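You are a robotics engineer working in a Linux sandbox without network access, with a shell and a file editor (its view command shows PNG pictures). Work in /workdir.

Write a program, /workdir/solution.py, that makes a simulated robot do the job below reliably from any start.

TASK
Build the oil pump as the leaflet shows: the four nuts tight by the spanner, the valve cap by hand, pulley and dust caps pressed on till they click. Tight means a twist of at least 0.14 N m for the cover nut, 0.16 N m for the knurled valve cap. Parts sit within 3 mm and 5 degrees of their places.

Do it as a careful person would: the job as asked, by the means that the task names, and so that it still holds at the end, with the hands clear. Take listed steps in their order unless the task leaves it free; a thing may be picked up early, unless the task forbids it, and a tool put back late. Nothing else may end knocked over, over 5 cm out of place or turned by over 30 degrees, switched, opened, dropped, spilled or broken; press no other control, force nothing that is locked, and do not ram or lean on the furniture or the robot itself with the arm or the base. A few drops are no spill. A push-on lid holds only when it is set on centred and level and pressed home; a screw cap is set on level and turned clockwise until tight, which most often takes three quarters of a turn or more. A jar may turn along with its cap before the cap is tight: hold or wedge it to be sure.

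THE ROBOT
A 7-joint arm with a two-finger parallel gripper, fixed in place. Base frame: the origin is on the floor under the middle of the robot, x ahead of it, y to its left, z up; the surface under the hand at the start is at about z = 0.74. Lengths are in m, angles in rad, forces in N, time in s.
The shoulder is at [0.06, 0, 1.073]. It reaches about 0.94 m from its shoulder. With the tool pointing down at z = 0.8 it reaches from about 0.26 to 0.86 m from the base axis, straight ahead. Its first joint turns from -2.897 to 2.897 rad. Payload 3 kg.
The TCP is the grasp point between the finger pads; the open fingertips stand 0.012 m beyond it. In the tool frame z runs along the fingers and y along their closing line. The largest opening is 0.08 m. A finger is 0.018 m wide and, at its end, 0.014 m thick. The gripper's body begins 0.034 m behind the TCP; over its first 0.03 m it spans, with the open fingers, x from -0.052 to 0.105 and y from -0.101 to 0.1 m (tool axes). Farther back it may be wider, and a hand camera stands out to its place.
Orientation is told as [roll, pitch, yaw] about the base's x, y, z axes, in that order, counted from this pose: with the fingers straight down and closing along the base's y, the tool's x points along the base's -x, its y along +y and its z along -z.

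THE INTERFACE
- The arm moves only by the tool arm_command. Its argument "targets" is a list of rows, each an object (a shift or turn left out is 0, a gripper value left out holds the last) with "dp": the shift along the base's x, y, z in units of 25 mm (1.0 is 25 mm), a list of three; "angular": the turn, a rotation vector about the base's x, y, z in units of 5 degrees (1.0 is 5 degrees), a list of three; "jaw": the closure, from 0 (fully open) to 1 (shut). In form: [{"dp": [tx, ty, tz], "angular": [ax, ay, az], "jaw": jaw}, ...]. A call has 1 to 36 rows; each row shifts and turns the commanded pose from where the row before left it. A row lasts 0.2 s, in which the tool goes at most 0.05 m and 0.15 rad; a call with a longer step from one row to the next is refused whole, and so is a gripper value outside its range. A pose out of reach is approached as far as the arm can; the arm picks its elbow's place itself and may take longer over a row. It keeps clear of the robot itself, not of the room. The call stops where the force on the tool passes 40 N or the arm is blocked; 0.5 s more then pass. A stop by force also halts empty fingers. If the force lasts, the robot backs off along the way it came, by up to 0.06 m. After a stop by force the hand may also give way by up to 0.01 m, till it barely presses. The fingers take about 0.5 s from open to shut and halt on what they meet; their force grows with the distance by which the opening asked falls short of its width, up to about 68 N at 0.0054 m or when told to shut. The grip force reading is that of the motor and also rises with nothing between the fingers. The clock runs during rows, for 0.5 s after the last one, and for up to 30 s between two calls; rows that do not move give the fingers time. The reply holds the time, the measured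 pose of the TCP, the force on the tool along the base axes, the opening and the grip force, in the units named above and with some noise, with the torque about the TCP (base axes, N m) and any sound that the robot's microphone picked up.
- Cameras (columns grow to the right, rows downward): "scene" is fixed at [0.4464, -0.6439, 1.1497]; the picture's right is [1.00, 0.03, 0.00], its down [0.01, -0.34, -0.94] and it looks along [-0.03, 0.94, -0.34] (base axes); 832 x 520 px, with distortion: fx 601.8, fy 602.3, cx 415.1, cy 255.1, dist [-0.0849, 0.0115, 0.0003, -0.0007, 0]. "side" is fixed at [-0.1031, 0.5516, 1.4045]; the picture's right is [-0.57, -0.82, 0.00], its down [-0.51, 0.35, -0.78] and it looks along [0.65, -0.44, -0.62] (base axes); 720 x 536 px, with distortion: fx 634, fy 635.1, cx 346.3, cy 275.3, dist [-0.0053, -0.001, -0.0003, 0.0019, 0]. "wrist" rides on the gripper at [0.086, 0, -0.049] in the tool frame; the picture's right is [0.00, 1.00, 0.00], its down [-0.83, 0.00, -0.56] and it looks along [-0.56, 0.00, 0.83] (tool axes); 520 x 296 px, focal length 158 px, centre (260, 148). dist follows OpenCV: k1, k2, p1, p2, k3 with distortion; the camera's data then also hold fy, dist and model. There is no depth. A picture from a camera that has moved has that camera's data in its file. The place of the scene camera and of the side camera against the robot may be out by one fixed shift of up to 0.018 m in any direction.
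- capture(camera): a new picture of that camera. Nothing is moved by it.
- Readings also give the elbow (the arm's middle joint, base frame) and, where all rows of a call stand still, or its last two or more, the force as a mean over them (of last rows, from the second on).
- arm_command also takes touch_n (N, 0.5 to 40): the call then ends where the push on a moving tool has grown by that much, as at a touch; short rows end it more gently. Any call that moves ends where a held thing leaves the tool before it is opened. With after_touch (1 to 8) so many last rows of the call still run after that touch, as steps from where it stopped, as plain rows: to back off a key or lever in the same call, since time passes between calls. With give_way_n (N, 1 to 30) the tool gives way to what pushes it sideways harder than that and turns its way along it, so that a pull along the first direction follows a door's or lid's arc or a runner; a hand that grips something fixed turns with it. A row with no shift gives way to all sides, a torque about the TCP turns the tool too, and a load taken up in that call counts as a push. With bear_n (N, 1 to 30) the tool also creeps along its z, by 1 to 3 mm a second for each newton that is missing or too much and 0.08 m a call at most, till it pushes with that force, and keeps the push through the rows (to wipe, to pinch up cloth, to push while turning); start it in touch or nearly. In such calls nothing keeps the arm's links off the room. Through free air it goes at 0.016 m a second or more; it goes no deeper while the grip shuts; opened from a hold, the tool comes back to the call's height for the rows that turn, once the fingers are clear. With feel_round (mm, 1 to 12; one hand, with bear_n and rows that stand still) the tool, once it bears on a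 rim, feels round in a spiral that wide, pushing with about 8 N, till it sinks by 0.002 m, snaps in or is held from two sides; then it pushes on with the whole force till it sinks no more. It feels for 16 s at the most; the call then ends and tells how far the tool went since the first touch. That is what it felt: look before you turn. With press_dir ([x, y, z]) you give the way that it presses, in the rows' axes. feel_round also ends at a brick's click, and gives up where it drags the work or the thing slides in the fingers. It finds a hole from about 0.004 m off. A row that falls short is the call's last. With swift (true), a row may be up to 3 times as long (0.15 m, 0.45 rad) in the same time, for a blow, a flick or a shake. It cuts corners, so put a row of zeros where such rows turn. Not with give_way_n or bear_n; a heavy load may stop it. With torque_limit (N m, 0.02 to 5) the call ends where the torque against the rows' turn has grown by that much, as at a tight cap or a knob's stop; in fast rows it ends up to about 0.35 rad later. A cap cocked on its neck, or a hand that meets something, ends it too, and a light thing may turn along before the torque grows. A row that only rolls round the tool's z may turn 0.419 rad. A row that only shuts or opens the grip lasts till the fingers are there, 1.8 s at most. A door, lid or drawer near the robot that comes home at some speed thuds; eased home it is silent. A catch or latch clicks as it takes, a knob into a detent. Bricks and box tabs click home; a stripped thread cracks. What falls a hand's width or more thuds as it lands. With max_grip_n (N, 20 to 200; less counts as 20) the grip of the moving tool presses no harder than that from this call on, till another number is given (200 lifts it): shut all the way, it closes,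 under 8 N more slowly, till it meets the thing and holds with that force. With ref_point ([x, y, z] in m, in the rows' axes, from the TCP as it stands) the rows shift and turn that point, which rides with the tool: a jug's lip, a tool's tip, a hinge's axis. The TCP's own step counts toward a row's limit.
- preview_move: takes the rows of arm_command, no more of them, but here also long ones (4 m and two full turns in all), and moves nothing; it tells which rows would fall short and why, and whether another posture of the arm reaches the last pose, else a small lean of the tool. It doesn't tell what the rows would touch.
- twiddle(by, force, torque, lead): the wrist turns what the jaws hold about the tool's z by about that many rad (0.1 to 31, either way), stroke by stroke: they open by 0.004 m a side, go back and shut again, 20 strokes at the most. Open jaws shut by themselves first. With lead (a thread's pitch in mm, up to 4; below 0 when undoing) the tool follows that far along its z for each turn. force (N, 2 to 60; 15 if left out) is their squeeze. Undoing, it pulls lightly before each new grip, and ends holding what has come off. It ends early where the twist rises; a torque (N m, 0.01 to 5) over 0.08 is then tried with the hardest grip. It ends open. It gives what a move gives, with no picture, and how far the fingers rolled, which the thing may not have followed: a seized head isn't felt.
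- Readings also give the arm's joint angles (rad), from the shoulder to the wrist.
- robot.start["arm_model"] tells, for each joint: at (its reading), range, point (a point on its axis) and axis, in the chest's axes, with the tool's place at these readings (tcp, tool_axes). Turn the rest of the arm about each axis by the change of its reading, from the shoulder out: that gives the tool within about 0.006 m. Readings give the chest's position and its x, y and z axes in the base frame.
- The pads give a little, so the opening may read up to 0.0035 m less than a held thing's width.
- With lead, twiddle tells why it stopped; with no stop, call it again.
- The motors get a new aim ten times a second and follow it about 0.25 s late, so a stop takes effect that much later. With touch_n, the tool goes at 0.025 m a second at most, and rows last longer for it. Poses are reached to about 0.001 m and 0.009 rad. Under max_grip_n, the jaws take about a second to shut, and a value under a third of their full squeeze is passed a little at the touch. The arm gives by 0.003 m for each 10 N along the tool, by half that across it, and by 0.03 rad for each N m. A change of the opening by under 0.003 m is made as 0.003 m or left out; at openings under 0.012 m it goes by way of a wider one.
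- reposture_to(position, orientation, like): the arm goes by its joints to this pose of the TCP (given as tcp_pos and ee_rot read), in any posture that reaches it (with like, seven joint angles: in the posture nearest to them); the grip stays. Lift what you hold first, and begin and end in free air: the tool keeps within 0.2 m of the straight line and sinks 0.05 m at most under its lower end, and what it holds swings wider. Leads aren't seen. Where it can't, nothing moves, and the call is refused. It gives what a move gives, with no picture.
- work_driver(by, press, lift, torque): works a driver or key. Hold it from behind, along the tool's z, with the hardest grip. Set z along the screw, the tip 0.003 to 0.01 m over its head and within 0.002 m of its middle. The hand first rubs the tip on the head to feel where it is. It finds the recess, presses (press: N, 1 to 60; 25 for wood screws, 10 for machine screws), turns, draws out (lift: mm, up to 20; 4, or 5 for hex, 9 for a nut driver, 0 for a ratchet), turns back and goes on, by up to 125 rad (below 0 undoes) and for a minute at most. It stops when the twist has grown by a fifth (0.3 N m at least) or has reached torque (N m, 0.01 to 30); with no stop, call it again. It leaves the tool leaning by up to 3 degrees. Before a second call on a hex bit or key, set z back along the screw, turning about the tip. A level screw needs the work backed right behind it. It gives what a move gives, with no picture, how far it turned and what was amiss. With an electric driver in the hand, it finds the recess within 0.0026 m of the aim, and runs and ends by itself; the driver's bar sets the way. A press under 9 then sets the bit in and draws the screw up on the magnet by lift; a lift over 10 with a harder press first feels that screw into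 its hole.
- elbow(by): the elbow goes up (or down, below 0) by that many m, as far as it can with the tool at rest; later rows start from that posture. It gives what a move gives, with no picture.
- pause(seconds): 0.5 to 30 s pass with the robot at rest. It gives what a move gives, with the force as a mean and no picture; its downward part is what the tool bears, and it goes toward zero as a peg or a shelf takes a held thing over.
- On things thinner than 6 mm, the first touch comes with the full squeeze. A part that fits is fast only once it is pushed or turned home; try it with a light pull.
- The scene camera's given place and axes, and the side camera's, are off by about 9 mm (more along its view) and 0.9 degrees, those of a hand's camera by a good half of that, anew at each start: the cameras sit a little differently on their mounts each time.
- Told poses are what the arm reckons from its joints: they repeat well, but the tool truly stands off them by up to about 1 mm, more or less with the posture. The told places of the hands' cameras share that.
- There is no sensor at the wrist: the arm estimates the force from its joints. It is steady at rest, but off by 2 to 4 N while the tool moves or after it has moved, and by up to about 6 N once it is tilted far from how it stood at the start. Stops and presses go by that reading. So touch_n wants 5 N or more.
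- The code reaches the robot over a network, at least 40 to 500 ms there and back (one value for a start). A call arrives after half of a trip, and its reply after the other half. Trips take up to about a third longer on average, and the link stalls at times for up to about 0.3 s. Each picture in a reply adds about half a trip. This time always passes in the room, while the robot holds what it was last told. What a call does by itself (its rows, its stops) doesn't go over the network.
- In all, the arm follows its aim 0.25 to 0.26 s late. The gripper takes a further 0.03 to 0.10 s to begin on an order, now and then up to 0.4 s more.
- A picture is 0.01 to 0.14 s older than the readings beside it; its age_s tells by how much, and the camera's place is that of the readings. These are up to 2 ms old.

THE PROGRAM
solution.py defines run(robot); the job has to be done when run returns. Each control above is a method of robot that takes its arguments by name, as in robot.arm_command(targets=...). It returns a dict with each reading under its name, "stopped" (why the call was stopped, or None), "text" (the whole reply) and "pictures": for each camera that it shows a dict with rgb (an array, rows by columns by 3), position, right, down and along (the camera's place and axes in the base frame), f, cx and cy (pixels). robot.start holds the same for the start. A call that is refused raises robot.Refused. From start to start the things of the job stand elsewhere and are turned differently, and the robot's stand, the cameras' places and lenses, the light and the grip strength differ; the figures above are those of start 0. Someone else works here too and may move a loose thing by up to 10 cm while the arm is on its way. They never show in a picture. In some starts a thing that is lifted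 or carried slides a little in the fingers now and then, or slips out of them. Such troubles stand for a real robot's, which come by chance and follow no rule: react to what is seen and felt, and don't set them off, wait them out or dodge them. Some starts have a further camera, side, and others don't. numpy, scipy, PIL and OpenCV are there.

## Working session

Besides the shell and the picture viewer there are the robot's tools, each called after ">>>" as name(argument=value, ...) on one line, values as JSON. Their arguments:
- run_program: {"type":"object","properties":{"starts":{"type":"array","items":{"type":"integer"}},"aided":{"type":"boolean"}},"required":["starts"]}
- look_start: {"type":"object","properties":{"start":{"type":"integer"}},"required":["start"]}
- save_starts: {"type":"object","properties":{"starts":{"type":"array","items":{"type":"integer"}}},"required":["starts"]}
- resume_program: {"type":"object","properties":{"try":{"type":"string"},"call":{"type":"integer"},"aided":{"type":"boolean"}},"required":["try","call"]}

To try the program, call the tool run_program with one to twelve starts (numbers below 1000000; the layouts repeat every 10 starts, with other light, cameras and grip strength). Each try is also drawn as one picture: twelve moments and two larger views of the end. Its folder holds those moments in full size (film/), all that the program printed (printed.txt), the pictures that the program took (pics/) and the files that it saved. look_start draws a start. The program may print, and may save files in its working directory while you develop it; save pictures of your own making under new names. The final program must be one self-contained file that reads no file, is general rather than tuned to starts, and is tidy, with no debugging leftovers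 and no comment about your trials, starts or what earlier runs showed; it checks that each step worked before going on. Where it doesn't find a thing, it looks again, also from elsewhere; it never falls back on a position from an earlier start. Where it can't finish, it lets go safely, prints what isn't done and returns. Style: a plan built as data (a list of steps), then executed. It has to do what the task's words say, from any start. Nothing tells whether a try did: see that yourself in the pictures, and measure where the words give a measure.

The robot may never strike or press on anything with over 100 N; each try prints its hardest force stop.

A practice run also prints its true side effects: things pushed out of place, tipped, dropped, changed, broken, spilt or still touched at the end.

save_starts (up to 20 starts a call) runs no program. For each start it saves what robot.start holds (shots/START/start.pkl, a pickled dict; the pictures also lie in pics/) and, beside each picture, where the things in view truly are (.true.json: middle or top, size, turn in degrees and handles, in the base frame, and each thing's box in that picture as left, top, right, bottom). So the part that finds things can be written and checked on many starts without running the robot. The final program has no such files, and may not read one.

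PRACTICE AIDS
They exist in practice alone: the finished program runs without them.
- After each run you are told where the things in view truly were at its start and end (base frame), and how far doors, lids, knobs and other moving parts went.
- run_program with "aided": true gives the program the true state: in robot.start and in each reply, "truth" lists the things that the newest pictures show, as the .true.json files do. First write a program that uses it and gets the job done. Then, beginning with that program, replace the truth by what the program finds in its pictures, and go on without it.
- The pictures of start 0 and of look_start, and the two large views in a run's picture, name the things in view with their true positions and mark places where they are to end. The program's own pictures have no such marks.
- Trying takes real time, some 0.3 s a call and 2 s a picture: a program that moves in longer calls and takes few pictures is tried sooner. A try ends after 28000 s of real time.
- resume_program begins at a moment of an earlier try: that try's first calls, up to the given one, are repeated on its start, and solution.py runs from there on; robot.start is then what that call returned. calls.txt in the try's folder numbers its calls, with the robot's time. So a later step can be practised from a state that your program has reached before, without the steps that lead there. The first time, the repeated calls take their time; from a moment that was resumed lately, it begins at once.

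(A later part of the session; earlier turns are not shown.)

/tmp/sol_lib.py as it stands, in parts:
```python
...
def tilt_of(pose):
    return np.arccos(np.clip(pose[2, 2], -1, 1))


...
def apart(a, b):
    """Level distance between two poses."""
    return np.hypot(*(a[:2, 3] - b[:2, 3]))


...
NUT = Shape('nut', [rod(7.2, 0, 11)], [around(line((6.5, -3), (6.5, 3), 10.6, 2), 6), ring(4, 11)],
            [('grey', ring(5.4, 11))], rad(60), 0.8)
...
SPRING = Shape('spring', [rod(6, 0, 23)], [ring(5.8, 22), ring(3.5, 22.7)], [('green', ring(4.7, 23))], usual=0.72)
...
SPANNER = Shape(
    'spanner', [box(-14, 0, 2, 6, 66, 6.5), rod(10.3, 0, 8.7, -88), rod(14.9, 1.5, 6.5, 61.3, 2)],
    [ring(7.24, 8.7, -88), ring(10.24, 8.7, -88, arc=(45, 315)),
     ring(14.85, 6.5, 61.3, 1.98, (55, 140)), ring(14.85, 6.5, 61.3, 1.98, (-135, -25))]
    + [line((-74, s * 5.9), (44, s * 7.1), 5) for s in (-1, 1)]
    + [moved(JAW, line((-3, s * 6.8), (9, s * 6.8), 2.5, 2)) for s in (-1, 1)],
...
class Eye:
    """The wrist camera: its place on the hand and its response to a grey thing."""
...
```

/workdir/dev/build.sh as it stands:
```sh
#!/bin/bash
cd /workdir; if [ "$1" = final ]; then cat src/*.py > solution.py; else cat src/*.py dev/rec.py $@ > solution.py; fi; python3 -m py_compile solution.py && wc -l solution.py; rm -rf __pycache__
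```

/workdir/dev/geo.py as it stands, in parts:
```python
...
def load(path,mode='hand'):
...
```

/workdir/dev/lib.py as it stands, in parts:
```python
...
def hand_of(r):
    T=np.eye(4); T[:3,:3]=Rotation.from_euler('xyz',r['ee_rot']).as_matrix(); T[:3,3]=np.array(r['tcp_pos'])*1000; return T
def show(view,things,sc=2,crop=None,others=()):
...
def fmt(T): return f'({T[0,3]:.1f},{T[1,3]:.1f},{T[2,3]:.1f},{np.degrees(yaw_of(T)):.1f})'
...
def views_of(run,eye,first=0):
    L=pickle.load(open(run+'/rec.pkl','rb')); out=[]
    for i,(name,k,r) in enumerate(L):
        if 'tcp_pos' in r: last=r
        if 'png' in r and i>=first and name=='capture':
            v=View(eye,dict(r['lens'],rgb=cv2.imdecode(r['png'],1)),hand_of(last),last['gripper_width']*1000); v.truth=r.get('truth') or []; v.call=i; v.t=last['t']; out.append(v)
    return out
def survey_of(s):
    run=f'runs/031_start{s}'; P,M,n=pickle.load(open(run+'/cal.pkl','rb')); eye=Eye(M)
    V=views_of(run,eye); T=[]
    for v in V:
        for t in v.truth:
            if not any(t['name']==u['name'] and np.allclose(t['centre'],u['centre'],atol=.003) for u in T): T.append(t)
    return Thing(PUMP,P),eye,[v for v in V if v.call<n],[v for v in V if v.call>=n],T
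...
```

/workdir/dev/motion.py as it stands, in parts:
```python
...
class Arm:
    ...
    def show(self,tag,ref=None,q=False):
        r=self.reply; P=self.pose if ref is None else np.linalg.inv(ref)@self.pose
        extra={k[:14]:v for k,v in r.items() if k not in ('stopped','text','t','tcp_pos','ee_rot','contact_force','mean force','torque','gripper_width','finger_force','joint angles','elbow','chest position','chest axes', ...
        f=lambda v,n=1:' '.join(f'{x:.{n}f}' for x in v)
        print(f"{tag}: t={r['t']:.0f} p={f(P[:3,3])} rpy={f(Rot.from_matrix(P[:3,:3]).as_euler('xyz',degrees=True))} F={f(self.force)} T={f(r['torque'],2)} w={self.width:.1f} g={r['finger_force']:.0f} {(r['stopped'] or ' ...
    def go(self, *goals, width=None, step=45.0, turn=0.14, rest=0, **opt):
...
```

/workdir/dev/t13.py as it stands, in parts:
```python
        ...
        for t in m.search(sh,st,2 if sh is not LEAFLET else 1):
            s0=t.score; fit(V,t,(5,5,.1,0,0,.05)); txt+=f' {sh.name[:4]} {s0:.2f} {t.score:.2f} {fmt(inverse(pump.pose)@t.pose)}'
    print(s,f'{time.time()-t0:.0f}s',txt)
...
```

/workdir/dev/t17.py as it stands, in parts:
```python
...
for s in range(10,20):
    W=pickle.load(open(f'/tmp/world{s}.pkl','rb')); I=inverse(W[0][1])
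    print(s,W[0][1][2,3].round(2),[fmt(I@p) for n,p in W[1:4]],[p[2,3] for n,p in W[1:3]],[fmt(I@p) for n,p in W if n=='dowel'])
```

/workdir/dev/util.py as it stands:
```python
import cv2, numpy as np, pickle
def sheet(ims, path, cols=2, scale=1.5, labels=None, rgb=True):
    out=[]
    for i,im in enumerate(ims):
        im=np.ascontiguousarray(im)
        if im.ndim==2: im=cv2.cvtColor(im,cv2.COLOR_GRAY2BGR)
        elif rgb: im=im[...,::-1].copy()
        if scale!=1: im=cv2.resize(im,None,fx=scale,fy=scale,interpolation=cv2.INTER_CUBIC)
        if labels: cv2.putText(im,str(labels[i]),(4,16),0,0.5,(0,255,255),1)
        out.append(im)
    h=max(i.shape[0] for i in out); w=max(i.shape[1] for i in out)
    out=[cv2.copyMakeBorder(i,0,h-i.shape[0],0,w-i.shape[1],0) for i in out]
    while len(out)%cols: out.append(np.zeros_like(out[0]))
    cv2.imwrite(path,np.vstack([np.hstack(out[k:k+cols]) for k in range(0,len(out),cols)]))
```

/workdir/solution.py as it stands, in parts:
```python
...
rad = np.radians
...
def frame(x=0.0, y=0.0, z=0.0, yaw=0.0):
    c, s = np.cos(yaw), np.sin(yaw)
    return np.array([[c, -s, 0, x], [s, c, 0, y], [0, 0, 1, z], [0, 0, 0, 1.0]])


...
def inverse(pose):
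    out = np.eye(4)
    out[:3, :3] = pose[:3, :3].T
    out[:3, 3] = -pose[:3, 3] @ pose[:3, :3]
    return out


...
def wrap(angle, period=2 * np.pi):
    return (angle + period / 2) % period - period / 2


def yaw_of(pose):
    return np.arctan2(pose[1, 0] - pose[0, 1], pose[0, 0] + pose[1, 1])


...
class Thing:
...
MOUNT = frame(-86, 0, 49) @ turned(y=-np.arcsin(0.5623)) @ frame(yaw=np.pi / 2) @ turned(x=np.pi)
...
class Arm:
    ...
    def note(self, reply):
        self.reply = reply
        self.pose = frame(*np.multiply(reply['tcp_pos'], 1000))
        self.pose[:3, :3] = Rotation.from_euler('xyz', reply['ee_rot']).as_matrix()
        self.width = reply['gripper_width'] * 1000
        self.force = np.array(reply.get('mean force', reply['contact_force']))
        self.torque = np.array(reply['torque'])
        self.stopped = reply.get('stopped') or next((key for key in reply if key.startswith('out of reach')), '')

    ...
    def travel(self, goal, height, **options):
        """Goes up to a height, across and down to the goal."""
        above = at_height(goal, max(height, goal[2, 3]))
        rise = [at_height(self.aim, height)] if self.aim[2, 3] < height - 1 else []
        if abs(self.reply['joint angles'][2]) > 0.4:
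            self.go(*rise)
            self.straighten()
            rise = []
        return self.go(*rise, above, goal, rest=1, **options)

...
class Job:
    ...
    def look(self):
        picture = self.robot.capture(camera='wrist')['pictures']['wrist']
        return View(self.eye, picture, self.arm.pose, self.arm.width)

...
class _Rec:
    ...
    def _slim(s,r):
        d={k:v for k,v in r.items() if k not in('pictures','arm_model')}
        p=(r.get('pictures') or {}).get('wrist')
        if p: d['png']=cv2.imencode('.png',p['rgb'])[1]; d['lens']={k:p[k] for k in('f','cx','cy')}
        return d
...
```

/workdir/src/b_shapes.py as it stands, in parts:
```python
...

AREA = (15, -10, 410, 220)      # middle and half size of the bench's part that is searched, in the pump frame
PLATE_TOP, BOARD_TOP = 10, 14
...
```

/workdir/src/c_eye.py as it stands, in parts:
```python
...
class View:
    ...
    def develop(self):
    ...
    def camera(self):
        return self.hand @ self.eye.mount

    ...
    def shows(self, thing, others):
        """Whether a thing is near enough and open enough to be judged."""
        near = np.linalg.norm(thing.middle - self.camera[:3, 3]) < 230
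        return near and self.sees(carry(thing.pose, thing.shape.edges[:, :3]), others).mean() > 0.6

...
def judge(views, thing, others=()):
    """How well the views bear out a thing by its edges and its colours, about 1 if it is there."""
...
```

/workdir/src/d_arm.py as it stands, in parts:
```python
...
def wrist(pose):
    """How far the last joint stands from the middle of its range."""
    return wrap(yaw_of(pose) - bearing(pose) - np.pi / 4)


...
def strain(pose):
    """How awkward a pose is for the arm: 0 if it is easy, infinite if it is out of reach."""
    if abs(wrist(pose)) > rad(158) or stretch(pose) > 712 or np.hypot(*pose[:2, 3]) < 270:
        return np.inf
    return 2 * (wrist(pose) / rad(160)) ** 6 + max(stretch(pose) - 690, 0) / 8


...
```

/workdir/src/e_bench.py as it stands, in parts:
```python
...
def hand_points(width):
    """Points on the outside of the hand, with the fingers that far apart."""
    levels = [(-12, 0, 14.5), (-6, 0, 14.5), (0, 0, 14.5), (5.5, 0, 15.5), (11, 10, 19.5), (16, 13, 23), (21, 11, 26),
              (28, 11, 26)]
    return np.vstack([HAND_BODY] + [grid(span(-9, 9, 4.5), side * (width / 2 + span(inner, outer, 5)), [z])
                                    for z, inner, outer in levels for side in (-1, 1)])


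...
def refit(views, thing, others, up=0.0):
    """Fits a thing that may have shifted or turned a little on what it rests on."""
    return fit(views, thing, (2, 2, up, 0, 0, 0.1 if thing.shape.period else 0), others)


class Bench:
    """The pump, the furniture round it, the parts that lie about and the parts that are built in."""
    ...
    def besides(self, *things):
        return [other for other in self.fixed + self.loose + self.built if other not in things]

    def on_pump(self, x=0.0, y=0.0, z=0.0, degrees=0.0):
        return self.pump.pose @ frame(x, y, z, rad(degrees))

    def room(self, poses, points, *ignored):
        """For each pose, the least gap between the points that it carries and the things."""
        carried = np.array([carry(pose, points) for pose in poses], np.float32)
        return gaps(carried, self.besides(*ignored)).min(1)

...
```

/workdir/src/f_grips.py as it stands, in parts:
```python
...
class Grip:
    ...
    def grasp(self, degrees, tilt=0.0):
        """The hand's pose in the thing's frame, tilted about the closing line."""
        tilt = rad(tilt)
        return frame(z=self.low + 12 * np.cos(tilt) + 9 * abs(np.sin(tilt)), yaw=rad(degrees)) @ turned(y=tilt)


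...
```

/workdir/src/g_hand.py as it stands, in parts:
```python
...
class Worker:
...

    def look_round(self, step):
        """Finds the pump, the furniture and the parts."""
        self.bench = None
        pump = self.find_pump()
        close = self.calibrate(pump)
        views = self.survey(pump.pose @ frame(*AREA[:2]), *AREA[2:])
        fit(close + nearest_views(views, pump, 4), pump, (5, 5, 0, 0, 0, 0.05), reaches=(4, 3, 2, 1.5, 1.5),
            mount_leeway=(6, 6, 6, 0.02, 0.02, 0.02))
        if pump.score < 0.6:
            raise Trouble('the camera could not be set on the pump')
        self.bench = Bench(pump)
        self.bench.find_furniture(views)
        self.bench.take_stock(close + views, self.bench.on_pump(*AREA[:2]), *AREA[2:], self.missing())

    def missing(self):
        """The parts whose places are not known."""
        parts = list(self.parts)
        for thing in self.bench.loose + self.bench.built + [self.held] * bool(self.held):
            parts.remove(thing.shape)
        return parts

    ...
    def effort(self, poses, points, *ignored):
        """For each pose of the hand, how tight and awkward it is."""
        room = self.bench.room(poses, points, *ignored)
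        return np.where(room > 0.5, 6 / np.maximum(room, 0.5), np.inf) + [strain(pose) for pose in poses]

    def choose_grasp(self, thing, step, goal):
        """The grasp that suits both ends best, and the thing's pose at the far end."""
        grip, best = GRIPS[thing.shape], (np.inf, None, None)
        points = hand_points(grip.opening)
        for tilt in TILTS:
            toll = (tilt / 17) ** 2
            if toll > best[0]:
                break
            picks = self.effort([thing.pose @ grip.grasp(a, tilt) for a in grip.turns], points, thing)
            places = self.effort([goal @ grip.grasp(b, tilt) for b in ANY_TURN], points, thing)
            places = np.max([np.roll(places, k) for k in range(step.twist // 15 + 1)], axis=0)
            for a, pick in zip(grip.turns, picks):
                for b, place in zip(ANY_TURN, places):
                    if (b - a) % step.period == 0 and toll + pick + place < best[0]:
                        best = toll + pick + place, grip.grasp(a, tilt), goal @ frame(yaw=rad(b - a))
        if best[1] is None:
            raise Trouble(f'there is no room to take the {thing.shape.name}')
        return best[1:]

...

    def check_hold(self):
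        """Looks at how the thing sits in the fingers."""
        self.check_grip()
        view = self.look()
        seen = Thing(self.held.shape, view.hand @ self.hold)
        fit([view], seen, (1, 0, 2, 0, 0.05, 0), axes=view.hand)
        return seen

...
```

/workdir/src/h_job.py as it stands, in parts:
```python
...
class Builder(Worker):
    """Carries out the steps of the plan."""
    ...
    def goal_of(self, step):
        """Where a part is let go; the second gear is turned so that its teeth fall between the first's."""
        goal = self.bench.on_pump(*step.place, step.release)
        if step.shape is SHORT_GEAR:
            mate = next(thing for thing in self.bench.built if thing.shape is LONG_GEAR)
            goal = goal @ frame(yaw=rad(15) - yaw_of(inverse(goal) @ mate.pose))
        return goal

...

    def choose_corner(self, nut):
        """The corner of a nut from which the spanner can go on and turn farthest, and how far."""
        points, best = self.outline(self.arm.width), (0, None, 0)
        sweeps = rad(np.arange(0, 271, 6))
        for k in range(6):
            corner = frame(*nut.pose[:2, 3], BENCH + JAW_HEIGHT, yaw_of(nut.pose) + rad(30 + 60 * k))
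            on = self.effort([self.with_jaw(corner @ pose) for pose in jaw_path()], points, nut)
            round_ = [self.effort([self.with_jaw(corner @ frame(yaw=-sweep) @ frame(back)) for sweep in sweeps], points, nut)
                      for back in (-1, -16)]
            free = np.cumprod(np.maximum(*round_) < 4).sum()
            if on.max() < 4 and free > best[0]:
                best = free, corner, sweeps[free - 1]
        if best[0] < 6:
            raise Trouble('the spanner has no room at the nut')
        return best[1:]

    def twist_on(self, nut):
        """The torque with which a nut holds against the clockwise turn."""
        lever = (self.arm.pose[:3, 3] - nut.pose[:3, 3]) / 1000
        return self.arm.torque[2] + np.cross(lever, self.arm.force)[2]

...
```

```bash
cd /workdir && cat > dev/rec.py <<'E'


# ---- dev recorder
import pickle as _pk, time as _tm, traceback as _tb, sys as _sys
_RESUME=None; _UNTIL=999
_dbg=open('dbg.txt','w',buffering=1)
def _say(*a): print(f'[{_rec.n} t{_rec.t:.0f}]',*a,file=_dbg)
_print=print
def print(*a,**k):
    _print(*a,**k)
    if not k: _say('PRINT',*a)
class _Rec:
    def __init__(s, robot):
        s._r=robot; s.start=robot.start; s.Refused=robot.Refused; s.log=[('start',{},s._slim(robot.start))]; s.n=0; s.t=0; s.truth=[]
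    def _slim(s,r):
        d={k:v for k,v in r.items() if k not in('pictures','arm_model')}
        p=(r.get('pictures') or {}).get('wrist')
        if p: d['png']=cv2.imencode('.png',p['rgb'])[1]; d['lens']={k:p[k] for k in('f','cx','cy')}
        return d
    def __getattr__(s,name):
        f=getattr(s._r,name)
        def g(**k):
            r=f(**k); s.log.append((name,k,s._slim(r))); s.n+=1; s.t=r.get('t',s.t)
            if name=='capture': s.truth=r.get('truth') or []
            if r.get('stopped') or r.get('heard') or any(q.startswith('out of') for q in r):
                _say('   stop:',(r.get('stopped') or '').replace('the force on the tool changed by as much as was asked','touch').split('; the comm')[0][:150],r.get('heard') or '',[q for q in r if q.startswith('out of')] or '','z%.1f'%(r['tcp_pos'][2]*1000-740),r['contact_force'],'w%.1f'%(r['gripper_width']*1000))
            return r
        return g
def _f(T):
    w=Rotation.from_matrix((frame(yaw=-yaw_of(T))@T)[:3,:3]).as_rotvec(degrees=True)
    return f'({T[0,3]:.1f},{T[1,3]:.1f},{T[2,3]:.1f}|{np.degrees(yaw_of(T)):.1f}'+(f'|{w[0]:.1f},{w[1]:.1f})' if abs(w).max()>.2 else ')')
def _true(t):
    L=[u for u in _rec.truth if t.shape.name.split()[0] in u['name'] and t.shape.name.split()[-1] in u['name']]
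    if not L: return ''
    u=min(L,key=lambda u:np.linalg.norm(np.array(u['centre'])*1000-t.middle))
    return f"true-seen {(np.array(u['centre'])*1000-t.middle).round(1).tolist()} dyaw {np.degrees(wrap(rad(u['yaw'])-yaw_of(t.pose),t.shape.period or 1e-9)):.1f} tilt {u['tilt']}"
def _wrap(cls,name,after):
    f=getattr(cls,name)
    def g(s,*a,**k):
        r=None
        try:
            r=f(s,*a,**k); return r
        finally:
            try: after(s,r,*a,**k)
            except Exception as e: _say('dbg',name,repr(e))
    setattr(cls,name,g)
_P=lambda s,T:_f(inverse(s.bench.pump.pose)@T)
_SH={v.name:v for v in list(globals().values()) if isinstance(v,Shape)}
class _Pk(_pk.Pickler):
    def persistent_id(s,o):
        if isinstance(o,Shape): return o.name
    def reducer_override(s,o):
        return NotImplemented
def _plain(o):
    if isinstance(o,Thing): return ('Thing',o.shape.name,o.pose,o.score)
    if isinstance(o,list): return [_plain(x) for x in o]
    return o
def _unplain(o):
    if isinstance(o,tuple) and o and isinstance(o[0],str) and o[0]=='Thing': return Thing(_SH[o[1]],o[2],o[3])
    if isinstance(o,list): return [_unplain(x) for x in o]
    return o
def _state(b):
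    return dict(mount=b.eye.mount,white=b.eye.white,aim=b.arm.aim,bench={k:_plain(v) for k,v in vars(b.bench).items()},
                own={k:_plain(v) for k,v in vars(b).items() if k not in('robot','arm','eye','bench','parts')})
_carry=carry_out; _k=[0]
def carry_out(b,step):
    k=_k[0]; _k[0]+=1
    if _RESUME:
        S=_pk.load(open(_RESUME,'rb'))
        if k<S['k']: return True
        if k==S['k']:
            b.eye.mount=S['mount']; b.eye.white=S['white']; b.arm.aim=S['aim']; b.bench=Bench(None); _rec.n=S['n']
            for q,v in S['bench'].items(): setattr(b.bench,q,_unplain(v))
            b.bench.pump=b.bench.fixed[0]
            for q,v in S['own'].items(): setattr(b,q,_unplain(v))
    if k>=_UNTIL: raise SystemExit
    if b.bench: _pk.dump(dict(_state(b),k=k,n=_rec.n),open(f'state_{k}.pkl','wb'))
    _say(f'== {k} {step.name} {step.place} cpu {_tm.process_time():.0f}')
    return _carry(b,step)
_run=run
def run(robot):
    global _rec
    _rec=_Rec(robot); t0=_tm.time()
    try: _run(_rec)
    except SystemExit: pass
    except Exception: print(_tb.format_exc()[-700:])
    finally: _pk.dump(_rec.log,open('rec.pkl','wb')); _say('end real',round(_tm.time()-t0))
_wrap(Worker,'look_round',lambda s,r,*a:_say('pump',_f(s.bench.pump.pose),'mount',(s.eye.mount-MOUNT)[:3,3].round(1),'missing',[q.name for q in s.missing()],'worst',min((round(t.score,2),t.shape.name) for t in s.bench.loose)))
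_wrap(Worker,'search',lambda s,r,*a:_say('searched',_P(s,a[0]),'missing',[q.name for q in s.missing()]))
_wrap(Worker,'find',lambda s,r,*a:_say('found',_P(s,r[0].pose),f'{r[0].score:.2f}',_true(r[0])))
_wrap(Worker,'choose_grasp',lambda s,r,t,*a:_say('grasp',_P(s,t.pose@r[0]),'->',_P(s,r[1]@r[0])))
_wrap(Worker,'take',lambda s,r,t,*a:_say('took',_P(s,t.pose),f'{t.score:.2f}',_true(t),'hand',_P(s,s.arm.pose),'hold',_f(s.hold),f'w{s.arm.width:.1f}'))
_wrap(Worker,'check_hold',lambda s,r,*a:_say('hold seen',_f(inverse(s.hold)@inverse(s.arm.pose)@r.pose),f'{r.score:.2f}',_true(r),f'w{s.arm.width:.1f}'))
_wrap(Builder,'lower',lambda s,r,*a,**k:_say('lowered',r,_P(s,s.arm.pose@s.hold),s.arm.force))
_wrap(Builder,'inspect',lambda s,r,st,t:_say('inspect',_P(s,t.pose),f'{t.score:.2f}',_true(t)))
_wrap(Builder,'window',lambda s,r,*a:_say('window',np.degrees(np.array(r)-yaw_of(s.bench.pump.pose)).round()))
_wrap(Builder,'wind',lambda s,r,*a,**k:_say('wound',r))
_wrap(Builder,'choose_corner',lambda s,r,*a:_say('corner',_P(s,r[0]),np.degrees(r[1]).round(),_true(a[0])))
_wrap(Builder,'twist_on',lambda s,r,*a:_dbg.write(f'{r:.2f} '))
_wrap(Arm,'straighten',lambda s,r:_say('straighten'))
E
cat > dev/resume.sh <<'E'
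#!/bin/bash
# usage: dev/resume.sh RUN STEP [UNTIL]
cd /workdir; echo "_RESUME='/workdir/runs/$1/state_$2.pkl'; _UNTIL=${3:-999}" > /tmp/res.py; dev/build.sh /tmp/res.py $4
python3 -c "import pickle;print('call',pickle.load(open('runs/$1/state_$2.pkl','rb'))['n'])"
E
chmod +x dev/resume.sh; dev/build.sh
```

```text
1392 solution.py
```

>>> run_program(starts=[30], aided=true)

```text
start 30: the program ran to its end; ended at 442 s after 301 calls; force stops 0; side effects: none; picture: runs/032_start30/film.png
truly, at the start (base frame, m): bronze bush middle [0.61, 0.187, 0.749], turned 179.0 degrees; dowel pin middle [0.356, -0.103, 0.765], turned -85.0 degrees; bronze bush middle [0.646, 0.154, 0.749], turned -109.0 degrees; dowel pin middle [0.361, -0.155, 0.765], turned -85.0 degrees; shaft seal middle [0.582, -0.002, 0.745], turned -87.0 degrees; gear chamber middle [0.353, 0.446, 0.764], turned -96.0 degrees; copper gasket middle [0.452, 0.436, 0.767], turned -96.0 degrees; pump cover middle [0.557, 0.426, 0.764], turned -96.0 degrees; long-shaft gear middle [0.404, 0.104, 0.779], turned -151.0 degrees; short-shaft gear middle [0.325, 0.126, 0.763], turned 132.0 degrees; valve piston middle [0.359, 0.238, 0.748], turned -173.0 degrees; valve spring middle [0.51, -0.141, 0.765], turned -85.0 degrees; cover nut middle [0.406, -0.099, 0.759], turned -85.0 degrees; cover nut middle [0.411, -0.15, 0.759], turned -85.0 degrees; cover nut middle [0.462, 0.058, 0.755], turned 43.0 degrees; cover nut middle [0.46, -0.146, 0.759], turned -85.0 degrees
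truly, at the end (base frame, m): bronze bush middle [0.485, 0.159, 0.771], turned -166.0 degrees; dowel pin middle [0.485, 0.186, 0.789], turned -108.0 degrees; bronze bush middle [0.485, 0.129, 0.771], turned -64.0 degrees; dowel pin middle [0.485, 0.102, 0.789], turned -99.0 degrees; shaft seal middle [0.582, -0.002, 0.745], turned -87.0 degrees; gear chamber middle [0.485, 0.144, 0.79], turned -90.0 degrees; copper gasket middle [0.485, 0.144, 0.801], turned -90.0 degrees; pump cover middle [0.485, 0.144, 0.812], turned -90.0 degrees; long-shaft gear middle [0.485, 0.159, 0.806], turned -154.0 degrees; short-shaft gear middle [0.486, 0.129, 0.79], turned 169.0 degrees; valve piston middle [0.359, 0.238, 0.748], turned -173.0 degrees; valve spring middle [0.51, -0.141, 0.765], turned -85.0 degrees; cover nut middle [0.406, -0.099, 0.759], turned -85.0 degrees; cover nut middle [0.411, -0.15, 0.759], turned -85.0 degrees; cover nut middle [0.462, 0.058, 0.755], turned 43.0 degrees; cover nut middle [0.46, -0.146, 0.759], turned -85.0 degrees
the spring has left its place
the spring has left its place
run down a nut: there is no room to take the nut
```

```bash
cd /workdir && cut -c1-200 runs/032_start30/dbg.txt
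```

```text
[0 t0] == 0 look round (0, 0) cpu 0
[18 t24] straighten
[26 t37] straighten
[60 t73] straighten
[68 t82] straighten
[72 t87] straighten
[76 t94] straighten
[78 t96] == 1 set in a bush (-15, 0) cpu 22
[80 t119] found (-43.1,124.6,0.3|0.0) 1.13 true-seen [0.7, -0.2, 0.0] dyaw -0.0 tilt 0
[80 t119] grasp (-43.1,124.6,22.3|150.0) -> (-15.0,0.0,53.0|165.0)
[87 t128] took (-43.2,124.9,0.3|0.0) 1.08 true-seen [0.5, -0.4, 0.0] dyaw -0.0 tilt 0 hand (-43.2,124.6,37.8|150.2) hold (0.6,0.0,-21.5|-150.0) w16.8
[89 t130] hold seen (-0.0,0.0,0.2|0.0|0.2,0.3) 0.99 true-seen [-0.0, 0.2, 0.0] dyaw 0.0 tilt 0 w16.8
[91 t134] lowered True (-15.5,0.3,30.6|14.8) [ 0.7 -0.8  0.9]
[97 t141] inspect (-15.0,-0.0,22.0|14.8) 1.08 true-seen [0.3, -0.1, -0.0] dyaw -0.0 tilt 0
[97 t141] == 2 set in a bush (15, 0) cpu 23
[99 t143] found (-10.1,160.8,0.4|0.0) 1.14 true-seen [0.6, -0.2, 0.0] dyaw 0.0 tilt 0
[99 t143] grasp (-10.1,160.8,22.4|120.0) -> (15.0,0.0,53.0|165.0)
[106 t152] took (-10.1,160.7,0.4|0.0) 1.06 true-seen [0.7, -0.2, 0.0] dyaw 0.0 tilt 0 hand (-10.2,160.8,38.0|120.1|-0.2,-0.1) hold (-0.1,0.0,-22.1|-120.0) w16.6
[108 t155] hold seen (-0.0,0.0,0.4|-0.0|-1.7,-1.0) 0.46 true-seen [-0.1, 0.2, -0.9] dyaw 0.0 tilt 0 w16.6
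[111 t159]    stop: stopped in row 4: touch   z61.4 [0.7, 0.2, 0.9] w16.6
[112 t177] lowered True (14.8,-0.2,30.1|43.2|-0.3,-0.1) [ 1.45 -1.11  7.47]
[118 t185] inspect (15.0,-0.0,22.0|43.2) 1.13 true-seen [0.3, -0.1, 0.0] dyaw 0.0 tilt 0
[118 t185] == 3 set in a dowel (-42, 0) cpu 23
[120 t188] PRINT the spring has left its place
[132 t201] searched (284.9,25.6,14.4|0.0) missing []
[134 t203] PRINT the spring has left its place
[146 t215] searched (285.1,25.5,14.4|-0.0) missing []
[148 t218] found (247.3,-129.1,3.9|0.0) 0.71 true-seen [0.4, 0.2, 0.0] dyaw -0.0 tilt 0
[148 t218] grasp (247.3,-129.1,42.9|120.0) -> (-42.0,0.0,67.0|90.0)
[155 t228] took (247.3,-129.0,3.9|0.0) 0.84 true-seen [0.3, 0.2, 0.0] dyaw -0.0 tilt 0 hand (247.3,-128.8,58.7|120.1) hold (0.0,0.0,-39.5|-120.0) w6.5
[157 t231] hold seen (-0.1,0.2,0.7|-0.0|1.9,1.1) 0.23 true-seen [0.9, 0.1, -1.3] dyaw 0.0 tilt 0 w6.8
[160 t236] lowered True (-42.0,0.0,28.5|-30.1|0.3,0.2) [0.5 0.5 2.6]
[166 t242] inspect (-42.0,0.0,28.0|-30.1) 0.68 true-seen [0.3, -0.1, -0.0] dyaw 0.0 tilt 0
[166 t242] == 4 set in a dowel (42, 0) cpu 24
[168 t245] straighten
[170 t249] found (298.9,-123.9,4.0|0.0) 0.74 true-seen [0.2, -0.2, 0.0] dyaw -0.0 tilt 0
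[170 t249] grasp (298.9,-123.9,43.0|105.0) -> (42.0,0.0,67.0|90.0)
[177 t258] took (298.8,-124.0,4.0|0.0) 0.84 true-seen [0.3, -0.3, 0.0] dyaw -0.0 tilt 0 hand (298.8,-124.2,58.8|105.2) hold (0.3,0.0,-38.6|-105.0) w6.8
[179 t261] hold seen (0.1,-0.3,0.1|0.0) 0.30 true-seen [0.5, -0.4, 0.4] dyaw 0.0 tilt 0 w6.8
[181 t265] lowered True (41.9,0.2,28.0|-14.8) [0.8 0.7 0.6]
[185 t270] straighten
[189 t274] inspect (42.0,0.0,28.0|-14.8) 0.76 true-seen [0.3, -0.1, 0.0] dyaw -0.0 tilt 0
[189 t274] == 5 set on the chamber (0, 0) cpu 25
[191 t277] found (-301.6,-132.6,14.3|174.4) 0.95 true-seen [0.9, 0.3, -1.0] dyaw -0.4 tilt 0
[191 t277] grasp (-301.6,-132.6,30.3|174.4) -> (-0.0,0.0,56.0|180.0)
[198 t287] took (-301.2,-132.5,14.3|174.6) 0.88 true-seen [0.8, 0.7, -1.0] dyaw -0.6 tilt 0 hand (-300.0,-132.0,44.9|174.6) hold (0.1,0.0,-16.0|0.0) w57.8
[200 t290] hold seen (0.4,-0.0,-0.9|-0.0|-0.0,0.3) 0.98 true-seen [-0.3, 0.1, -0.1] dyaw -0.1 tilt 0 w57.8
[204 t299]    stop: stopped in row 19: touch   z57.2 [1.1, 0.0, -4.3] w57.8
[204 t299] lowered True (0.1,-0.4,41.2|-179.8) [ 1.1  0.  -4.3]
[210 t306] inspect (0.0,-0.0,40.0|-180.0) 0.93 true-seen [0.3, -0.1, 0.0] dyaw -0.0 tilt 0
[210 t306] == 6 set in the long gear (-15, 0) cpu 25
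[212 t308] found (40.4,-80.8,-0.2|-0.8) 0.96 true-seen [0.0, 0.3, 0.0] dyaw -0.2 tilt 0
[212 t308] grasp (40.4,-80.8,71.8|149.2) -> (-15.0,0.0,99.0|150.0)
[220 t319] took (40.4,-80.9,-0.2|-0.7) 0.92 true-seen [0.2, 0.3, 0.0] dyaw -0.3 tilt 0 hand (40.7,-80.8,87.6|149.4|0.2,-0.2) hold (-0.4,0.0,-71.1|-150.0) w10.7
[222 t321] hold seen (0.3,-0.2,-0.5|-0.0|-0.2,-0.3) 0.98 true-seen [-0.0, -0.4, 0.7] dyaw 0.0 tilt 0 w10.7
[227 t330] lowered True (-15.0,0.5,27.8|-0.0) [0.3 0.6 0.2]
[233 t337] inspect (-15.0,0.0,27.0|-4.4) 1.09 true-seen [0.3, -0.1, -0.0] dyaw 0.4 tilt 0
[233 t337] == 7 set in the short gear (15, 0) cpu 25
[235 t339] found (18.1,-160.1,-0.4|12.5) 0.97 true-seen [0.4, -0.0, 0.0] dyaw -0.5 tilt 0
[235 t339] grasp (18.1,-160.1,46.6|162.5) -> (15.0,0.0,74.0|-160.6)
[242 t349] took (18.1,-160.1,-0.4|12.5) 0.98 true-seen [0.4, -0.0, 0.0] dyaw -0.5 tilt 0 hand (18.6,-160.9,63.0|162.6|0.1,-0.4) hold (0.0,0.0,-47.6|-150.0) w11.1
[244 t353] straighten
[246 t356] hold seen (-0.3,0.2,-0.1|-0.0) 0.58 true-seen [0.5, -0.1, 0.4] dyaw -0.4 tilt 0 w11.1
[248 t361] lowered True (15.4,0.5,27.4|49.3) [0.3 0.  0.8]
[252 t366] straighten
[256 t372] inspect (15.0,0.0,27.0|49.2) 1.03 true-seen [1.3, -0.1, 0.0] dyaw -0.3 tilt 0
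[256 t372] == 8 lay on the gasket (0, 0) cpu 25
[258 t376] found (-291.8,-32.8,25.6|174.5) 1.00 true-seen [0.1, 0.1, 0.0] dyaw -0.5 tilt 0
[258 t376] grasp (-291.7,-32.8,36.2|174.5|-0.0,-12.0) -> (0.0,0.0,72.6|180.0|-0.0,-12.0)
[265 t386] took (-291.6,-32.7,25.6|174.5) 0.94 true-seen [0.1, 0.3, 0.0] dyaw -0.5 tilt 0 hand (-291.5,-32.8,52.0|174.6|0.1,-11.9) hold (-2.1,0.0,-10.4|0.0|0.0,12.0) w57.2
[267 t390] hold seen (0.2,-0.0,-0.5|-0.0) 0.87 true-seen [0.0, -0.1, -0.5] dyaw -0.0 tilt 0 w57.2
[269 t395] lowered True (-0.2,0.6,63.0|-180.0) [ 0.6 -0.2  4.7]
[273 t400] straighten
[277 t405] inspect (0.0,0.0,60.0|-179.8) 0.88 true-seen [0.2, -0.1, 0.0] dyaw -0.2 tilt 0
[277 t405] == 9 set on the cover (0, 0) cpu 26
[279 t409] found (-281.7,71.5,13.9|-5.6) 1.06 true-seen [0.8, 0.2, -0.5] dyaw -0.5 tilt 0
[279 t409] grasp (-281.7,71.5,27.9|174.4) -> (0.0,0.0,76.0|180.0)
[286 t418] took (-281.7,71.5,13.9|-5.5) 0.95 true-seen [0.9, 0.2, -0.5] dyaw -0.5 tilt 0 hand (-281.2,72.0,44.5|174.5) hold (-0.1,0.0,-13.8|-180.0) w57.7
[288 t422] straighten
[290 t425] hold seen (-0.4,0.0,-0.5|0.0) 0.55 true-seen [0.0, -0.4, -0.2] dyaw -0.2 tilt 0 w57.7
[293 t432]    stop: stopped in row 19: touch   z75.8 [-0.4, -0.5, 0.1] w57.7
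[293 t432] lowered True (0.0,0.3,62.0|-0.3) [-0.4 -0.5  0.1]
[299 t439] inspect (0.0,0.0,62.0|-0.5) 1.00 true-seen [0.2, -0.1, -0.5] dyaw 0.5 tilt 0
[299 t439] == 10 run down a nut (42, 19) cpu 26
[301 t441] found (85.9,-23.3,10.0|13.2) 1.05 true-seen [0.6, -0.2, -0.5] dyaw -0.2 tilt 0
[301 t441] dbg choose_grasp TypeError("'NoneType' object is not subscriptable")
[301 t441] PRINT run down a nut: there is no room to take the nut
[301 t441] end real 277
```

```bash
cd /workdir && cat >> dev/lib.py <<'E'
SH={v.name:v for v in list(globals().values()) if isinstance(v,Shape)}
def world_of(s):
    L,M,W=pickle.load(open(f'/tmp/world{s}.pkl','rb')); T=[Thing(SH[n],p) for n,p in L]
    b=Builder.__new__(Builder); b.bench=Bench(T[0]); b.bench.fixed=T[:4]; b.bench.loose=T[4:]; b.held=None; b.eye=Eye(M,W); b.parts=[q.shape for q in PLAN if q.shape]
    return b
E
mkdir -p dev/worlds && cp /tmp/world*.pkl dev/worlds/ && sed -i "s#/tmp/world{s}.pkl','rb'#/workdir/dev/worlds/world{s}.pkl','rb'#" dev/lib.py
cat > dev/t18.py <<'E'
from lib import *
for s in range(10,20):
    b=world_of(s); B=b.bench; txt=''; t0=time.time()
    for st in PLAN:
        if not st.shape or st.shape is SPANNER: continue
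        T=[t for t in B.loose if t.shape is st.shape]
        if not T: continue
        t=min(T,key=lambda t:apart(t.pose,B.pump.pose)); P=inverse(B.pump.pose)@t.pose
        try:
            g,goal=b.choose_grasp(t,st,b.goal_of(st)); pts=hand_points(GRIPS[t.shape].opening)
            r=B.room([t.pose@g,goal@g],pts,t); tl=np.degrees(tilt_of(g))
            if r.min()<3 or tl>15: txt+=f' {t.shape.name}({P[0,3]:.0f},{P[1,3]:.0f}) t{tl:.0f} r{r.round(1)};'
        except Trouble: txt+=f' NO {t.shape.name}({P[0,3]:.0f},{P[1,3]:.0f},{P[2,3]:.0f});'
        B.loose.remove(t); t.pose=B.on_pump(*st.place,st.seat); B.built.append(t)
    print(s,f'{time.time()-t0:.0f}s',txt)
E
python3 dev/t18.py; python3 - <<'E'
import sys; sys.path.insert(0,'/workdir/dev')
from lib import *
L=pickle.load(open('/workdir/runs/032_start30/rec.pkl','rb'))
for i,(n,k,r) in enumerate(L[:120]):
    if 'tcp_pos' in r and (i<40 or i%6==0):
        T=hand_of(r); q=r['joint angles']; print(i,n[:3],fmt(T),np.round(q,2),'%.0f'%np.degrees(wrap(q[6]+wrist(T)+np.pi/4)))
E
```

```text
10 1s  NO nut(86,-23,10); dust cap(134,161) t22 r[7.5 4.2]; dust cap(276,128) t22 r[7.5 3.4];
11 2s  cover(-285,87) t22 r[6. 6.]; seal(78,-36) t22 r[2.5 3. ]; dust cap(89,98) t22 r[7.5 4.2]; dust cap(268,77) t22 r[7.5 3.4];
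12 1s  chamber(-261,-136) t22 r[10.   4.4]; NO nut(106,-0,10); dust cap(111,171) t22 r[7.5 4.2]; dust cap(269,78) t22 r[7.5 3.4];
13 1s  NO cover(-285,123,14); dust cap(113,114) t22 r[3.3 4.2]; dust cap(262,129) t22 r[7.5 3.4];
14 2s  piston(-48,70) t22 r[9.9 4.5]; seal(71,63) t22 r[2.2 3. ]; dust cap(79,144) t0 r[7.5 1.2]; dust cap(283,127) t22 r[7.5 3.4];
15 2s  cover(-281,54) t22 r[6. 6.]; NO nut(78,-27,10); dust cap(109,115) t22 r[7.5 4.2]; dust cap(247,134) t22 r[7.5 3.4];
16 2s  nut(94,-28) t22 r[4.2 6.7]; NO spring(-63,-9,10); dust cap(82,133) t22 r[7.5 4.2]; dust cap(270,135) t22 r[7.5 3.4];
17 2s  NO bush(-48,-51,10); dust cap(113,96) t22 r[7.5 4.2]; dust cap(252,120) t22 r[7.5 3.4];
18 2s  NO bush(61,32,10); NO nut(53,-43,10); dust cap(117,134) t22 r[7.5 4.2]; dust cap(250,149) t22 r[7.5 3.4];
19 1s  cover(-289,84) t22 r[6. 6.]; NO nut(76,-25,10); piston(36,67) t22 r[10.   4.5]; dust cap(89,134) t22 r[3.5 4.2]; dust cap(263,124) t22 r[7.5 3.4];
0 sta (403.8,34.6,1107.9,0.0) [ 0.09 -0.67  0.01  2.6   0.01  1.21  0.09] -0
1 arm (426.7,133.7,1060.3,19.9) [ 0.24 -0.47  0.1   2.58  0.06  1.04 -0.04] -3
3 arm (505.4,141.5,874.9,-0.3) [ 0.15  0.12  0.15  2.51 -0.04  0.51  0.34] 2
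5 arm (510.1,141.4,864.5,0.2) [ 0.15  0.16  0.15  2.49 -0.05  0.5   0.33] 2
7 arm (507.5,130.2,864.8,-25.2) [ 0.18  0.15  0.09  2.51 -0.02  0.49  0.74] 1
9 arm (493.1,121.0,864.6,-70.0) [0.25 0.11 0.02 2.57 0.   0.46 1.49] -0
11 arm (507.6,154.6,864.7,24.7) [ 0.13  0.16  0.19  2.49 -0.06  0.49 -0.06] 2
13 arm (489.4,168.4,865.0,80.3) [ 0.04  0.14  0.32  2.53 -0.08  0.48 -0.97] 3
15 arm (469.5,162.9,864.8,130.5) [-0.04  0.1   0.41  2.6  -0.08  0.46 -1.84] 3
17 arm (469.2,163.2,960.0,130.5) [-0.03 -0.16  0.41  2.56  0.1   0.74 -1.97] -4
18 rep (469.1,163.0,960.0,130.5) [ 0.38 -0.15 -0.    2.56  0.    0.74 -1.9 ] -0
19 arm (460.4,146.1,864.9,175.6) [ 0.44  0.06 -0.09  2.64  0.02  0.45 -2.73] -1
21 arm (649.2,471.2,865.4,0.8) [ 0.94  0.94 -0.4   1.22  0.37  1.05  0.49] -10
23 arm (652.1,334.9,865.1,1.0) [ 0.9   0.7  -0.45  1.66  0.39  0.86  0.27] -13
25 arm (650.9,335.6,960.3,0.9) [ 0.92  0.56 -0.49  1.64  0.3   1.01  0.32] -10
26 rep (652.0,335.5,960.2,1.0) [ 0.56  0.51 -0.05  1.64  0.03  1.    0.48] -1
27 arm (654.0,199.7,864.7,1.0) [ 0.4   0.51 -0.08  1.92  0.07  0.72  0.26] -2
29 arm (655.8,64.0,864.5,1.0) [ 0.22  0.45 -0.12  2.03  0.09  0.67  0.03] -3
31 arm (657.7,-72.3,865.1,1.0) [ 0.04  0.46 -0.16  2.02  0.11  0.68 -0.21] -4
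33 arm (659.9,-208.2,864.0,0.7) [-0.13  0.54 -0.22  1.88  0.17  0.73 -0.45] -6
35 arm (560.4,-209.6,864.5,0.6) [-0.14  0.32 -0.25  2.25  0.14  0.58 -0.51] -6
37 arm (558.1,-73.8,864.9,0.6) [ 0.04  0.23 -0.18  2.39  0.08  0.52 -0.22] -3
39 arm (556.1,62.9,864.3,1.0) [ 0.22  0.22 -0.1   2.4   0.04  0.52  0.08] -2
60 rep (460.0,-211.5,960.5,1.0) [-0.48 -0.12 -0.01  2.52 -0.    0.74 -0.5 ] 0
72 rep (353.7,194.9,959.5,0.9) [ 0.05 -0.49  0.59  2.81  0.38  0.79  0.29] -16
84 arm (609.4,187.3,773.8,59.7) [ 0.13  0.61  0.18  2.07 -0.22  0.48 -0.56] 9
90 arm (484.8,158.5,805.4,74.8) [ 0.05  0.3   0.26  2.53 -0.24  0.33 -0.78] 10
96 arm (507.9,167.8,852.4,20.7) [ 0.16  0.21  0.19  2.47 -0.08  0.47  0.06] 3
114 arm (484.9,130.8,808.5,74.5) [-0.07  0.28  0.32  2.56 -0.28  0.33 -0.8 ] 12
```

```bash
cd /workdir && cat > dev/t19.py <<'E'
from lib import *
import itertools
for s in range(10,20):
    b=world_of(s); B=b.bench
    for t in B.loose:
        if t.shape is SPANNER: continue
        g=GRIPS[t.shape]; P=inverse(B.pump.pose)@t.pose
        pts=hand_points(g.opening)
        e=min(b.effort([t.pose@g.grasp(a,tl) for a in g.turns],pts,t).min() for tl in TILTS)
        if e<2.5: continue
        t0=time.time(); res=[]
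        for name,turns in (('flat',g.turns if len(g.turns)<24 else range(0,360,5)),)+((('any',range(0,360,5)),) if t.shape is NUT else ()):
          for spare in (g.spare,3.5):
            pts=hand_points(g.width+spare); best=(-9,)
            for tl in (0,12,-12,22,-22,30,-30,40,-40,50,-50):
              for up in (0,3):
                for dx in (0,-4,4):
                    H=[t.pose@frame(z=up,yaw=rad(a))@frame(dx)@g.grasp(0,tl) for a in turns]
                    r=np.minimum(B.room(H,pts,t),4)-100*np.isinf([strain(h) for h in H]); k=r.argmax()
                    if r[k]>best[0]+.2: best=(round(float(r[k]),1),round((turns[k]+np.degrees(yaw_of(P)))%360),tl,up,dx)
            res.append((name,spare,best))
        print(s,t.shape.name,fmt(P),f'e{e:.1f} {time.time()-t0:.0f}s',res)
E
python3 dev/t19.py
```

```text
10 nut (85.9,-23.2,10.0,13.5) einf 5s [('flat', 7, (1.8, 284, 30, 0, 4)), ('flat', 3.5, (1.3, 284, 12, 0, 4)), ('any', 7, (2.2, 274, 22, 0, 4)), ('any', 3.5, (1.6, 274, 22, 0, 4))]
12 nut (105.8,-0.1,10.0,44.2) e7.1 4s [('flat', 7, (4.0, 194, 0, 0, -4)), ('flat', 3.5, (4.0, 194, 0, 0, -4)), ('any', 7, (4.0, 179, 0, 0, 0)), ('any', 3.5, (4.0, 164, 0, 0, -4))]
13 cover (-285.3,122.6,14.0,-0.8) einf 0s [('flat', 10, (3.3, 179, -22, 3, -4)), ('flat', 3.5, (3.3, 179, -22, 3, -4))]
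14 seal (70.9,62.9,0.0,0.0) e3.0 5s [('flat', 6.0, (4.0, 100, 22, 3, 4)), ('flat', 3.5, (4.0, 100, 22, 3, 4))]
15 cover (-281.4,53.9,14.0,-3.2) einf 0s [('flat', 10, (3.4, 177, -22, 3, -4)), ('flat', 3.5, (3.4, 177, -22, 3, -4))]
15 nut (77.8,-27.0,10.0,50.9) einf 6s [('flat', 7, (-0.1, 261, 40, 3, 4)), ('flat', 3.5, (1.1, 261, 40, 3, 4)), ('any', 7, (0.6, 121, 0, 0, -4)), ('any', 3.5, (1.4, 266, 40, 0, 4))]
16 spring (-62.7,-9.4,10.0,0.0) einf 4s [('flat', 6.0, (2.8, 0, 0, 3, -4)), ('flat', 3.5, (2.8, 0, 0, 3, -4))]
17 bush (-47.5,-50.7,10.0,0.0) einf 4s [('flat', 6.0, (3.0, 220, 0, 3, 4)), ('flat', 3.5, (3.0, 220, 0, 3, 4))]
18 bush (61.4,32.3,10.0,0.0) einf 5s [('flat', 6.0, (0.7, 70, 12, 3, 4)), ('flat', 3.5, (1.0, 65, 12, 3, 4))]
18 nut (52.7,-43.4,10.0,22.8) einf 6s [('flat', 7, (-3.5, 173, 0, 0, -4)), ('flat', 3.5, (-3.4, 173, 0, 0, -4)), ('any', 7, (0.0, 163, 0, 0, -4)), ('any', 3.5, (0.0, 163, 0, 0, -4))]
19 nut (75.8,-25.1,10.0,-3.6) einf 5s [('flat', 7, (-2.5, 266, 30, 3, 4)), ('flat', 3.5, (-0.7, 266, 40, 3, 4)), ('any', 7, (-0.5, 296, 0, 0, 4)), ('any', 3.5, (-0.5, 296, 0, 0, 4))]
```

```bash
cd /workdir && cat > dev/t20.py <<'E'
from lib import *
import collections
R=collections.defaultdict(list); rng=np.random.default_rng(0)
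for s in (10,12,13,14,19):
    pump,eye,C,V,T=survey_of(s); b=world_of(s); B=b.bench; eye.mount=b.eye.mount; eye.white=b.eye.white
    for v in V:
        v.develop()
        for t in B.loose:
            o=B.besides(t)
            if not v.shows(t,o): continue
            d=v.camera[:3,3]-t.middle; sl=np.degrees(np.arctan2(np.hypot(*d[:2]),d[2]))
            a=rng.uniform(0,6.3); f=Thing(t.shape,frame(35*np.cos(a),35*np.sin(a))@t.pose)
            R[t.shape.name,int(sl>30)].append((judge([v],t,o),refit([v],f,o).score if v.shows(f,o) else 0))
for n in sorted({k[0] for k in R}):
    print(n,[(len(R[n,i]),np.percentile(np.array(R[n,i])[:,0],[0,10,50]).round(2).tolist(),np.percentile(np.array(R[n,i])[:,1],[90,100]).round(2).tolist()) for i in (0,1) if R[n,i]])
E
python3 dev/t20.py
```

```text
bush [(11, [0.96, 1.01, 1.06], [0.01, 0.07]), (21, [0.73, 0.82, 0.92], [0.01, 0.07])]
chamber [(4, [0.88, 0.88, 0.91], [0.02, 0.03]), (12, [0.88, 0.89, 0.94], [0.11, 0.21])]
cover [(4, [1.07, 1.07, 1.09], [0.08, 0.08]), (15, [0.91, 0.93, 1.02], [0.11, 0.12])]
dowel [(13, [0.65, 0.89, 1.03], [0.02, 0.07]), (29, [0.81, 0.93, 1.05], [0.03, 0.09])]
dust cap [(12, [0.92, 0.95, 0.99], [0.04, 0.04]), (22, [0.88, 0.9, 0.99], [0.01, 0.02])]
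gasket [(6, [0.89, 0.92, 0.97], [0.12, 0.16]), (13, [0.83, 0.93, 0.98], [0.13, 0.23])]
long gear [(3, [0.85, 0.86, 0.91], [0.07, 0.08]), (17, [0.61, 0.7, 0.89], [0.0, 0.07])]
nut [(25, [0.81, 1.0, 1.13], [0.01, 0.72]), (52, [0.5, 0.85, 1.04], [0.02, 0.04])]
piston [(8, [0.74, 0.81, 1.0], [0.01, 0.01]), (9, [0.86, 0.89, 0.96], [0.01, 0.01])]
pulley [(7, [1.01, 1.03, 1.04], [0.03, 0.04]), (20, [0.91, 0.96, 1.02], [0.0, 0.12])]
seal [(9, [0.85, 0.93, 1.08], [0.02, 0.02]), (9, [0.52, 0.81, 0.97], [0.01, 0.01])]
short gear [(6, [0.73, 0.75, 0.86], [0.0, 0.01]), (10, [0.73, 0.83, 0.88], [0.0, 0.01])]
spanner [(6, [0.92, 0.96, 1.02], [0.15, 0.25])]
spring [(6, [0.91, 0.92, 1.03], [0.04, 0.05]), (9, [0.6, 0.64, 0.91], [0.0, 0.02])]
valve cap [(9, [0.71, 0.78, 1.04], [0.08, 0.11]), (11, [0.81, 0.82, 0.93], [0.06, 0.06])]
```

```bash
cd /workdir && cat >> dev/lib.py <<'E'
def unplain(o):
    if isinstance(o,tuple) and o and isinstance(o[0],str) and o[0]=='Thing': return Thing(SH[o[1]],o[2],o[3])
    if isinstance(o,list): return [unplain(x) for x in o]
    return o
def state_of(run,k):
    S=pickle.load(open(f'runs/{run}/state_{k}.pkl','rb')); b=Builder.__new__(Builder); b.eye=Eye(S['mount'],S['white']); b.bench=Bench(None)
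    for q,v in S['bench'].items(): setattr(b.bench,q,unplain(v))
    b.bench.pump=b.bench.fixed[0]; b.parts=[q.shape for q in PLAN if q.shape]
    for q,v in S['own'].items(): setattr(b,q,unplain(v))
    L=pickle.load(open(f'runs/{run}/rec.pkl','rb')); n0=min(pickle.load(open(f,'rb'))['n'] for f in glob.glob(f'runs/{run}/state_*.pkl')) if L[0][2]['t']>0 else 0
    return b,{v.call+n0:v for v in views_of('runs/'+run,b.eye)}
def save(ims,cols=2):
    h=max(i.shape[0] for i in ims); w=max(i.shape[1] for i in ims); ims=[np.pad(i,((0,h-i.shape[0]),(0,w-i.shape[1]),(0,0))) for i in ims]
    ims+=[ims[0]*0]*(-len(ims)%cols)
    cv2.imwrite('/workdir/v/a.png',np.vstack([np.hstack(ims[i:i+cols]) for i in range(0,len(ims),cols)])[...,::-1])
E
cat > dev/t21.py <<'E'
from lib import *
b,V=state_of('032_start30',3); B=b.bench
t=[t for t in B.loose if t.shape is SPRING][0]; v=V[120]
print(judge([v],t,B.besides(t)), v.shows(t,B.besides(t)))
ims=[show(v,B.loose,2,others=B.fixed)]
ims+=[show(V[c],[],2) for c in (108,157,290)]
save(ims)
E
python3 dev/t21.py
```

```text
0.41331029254342627 True
```

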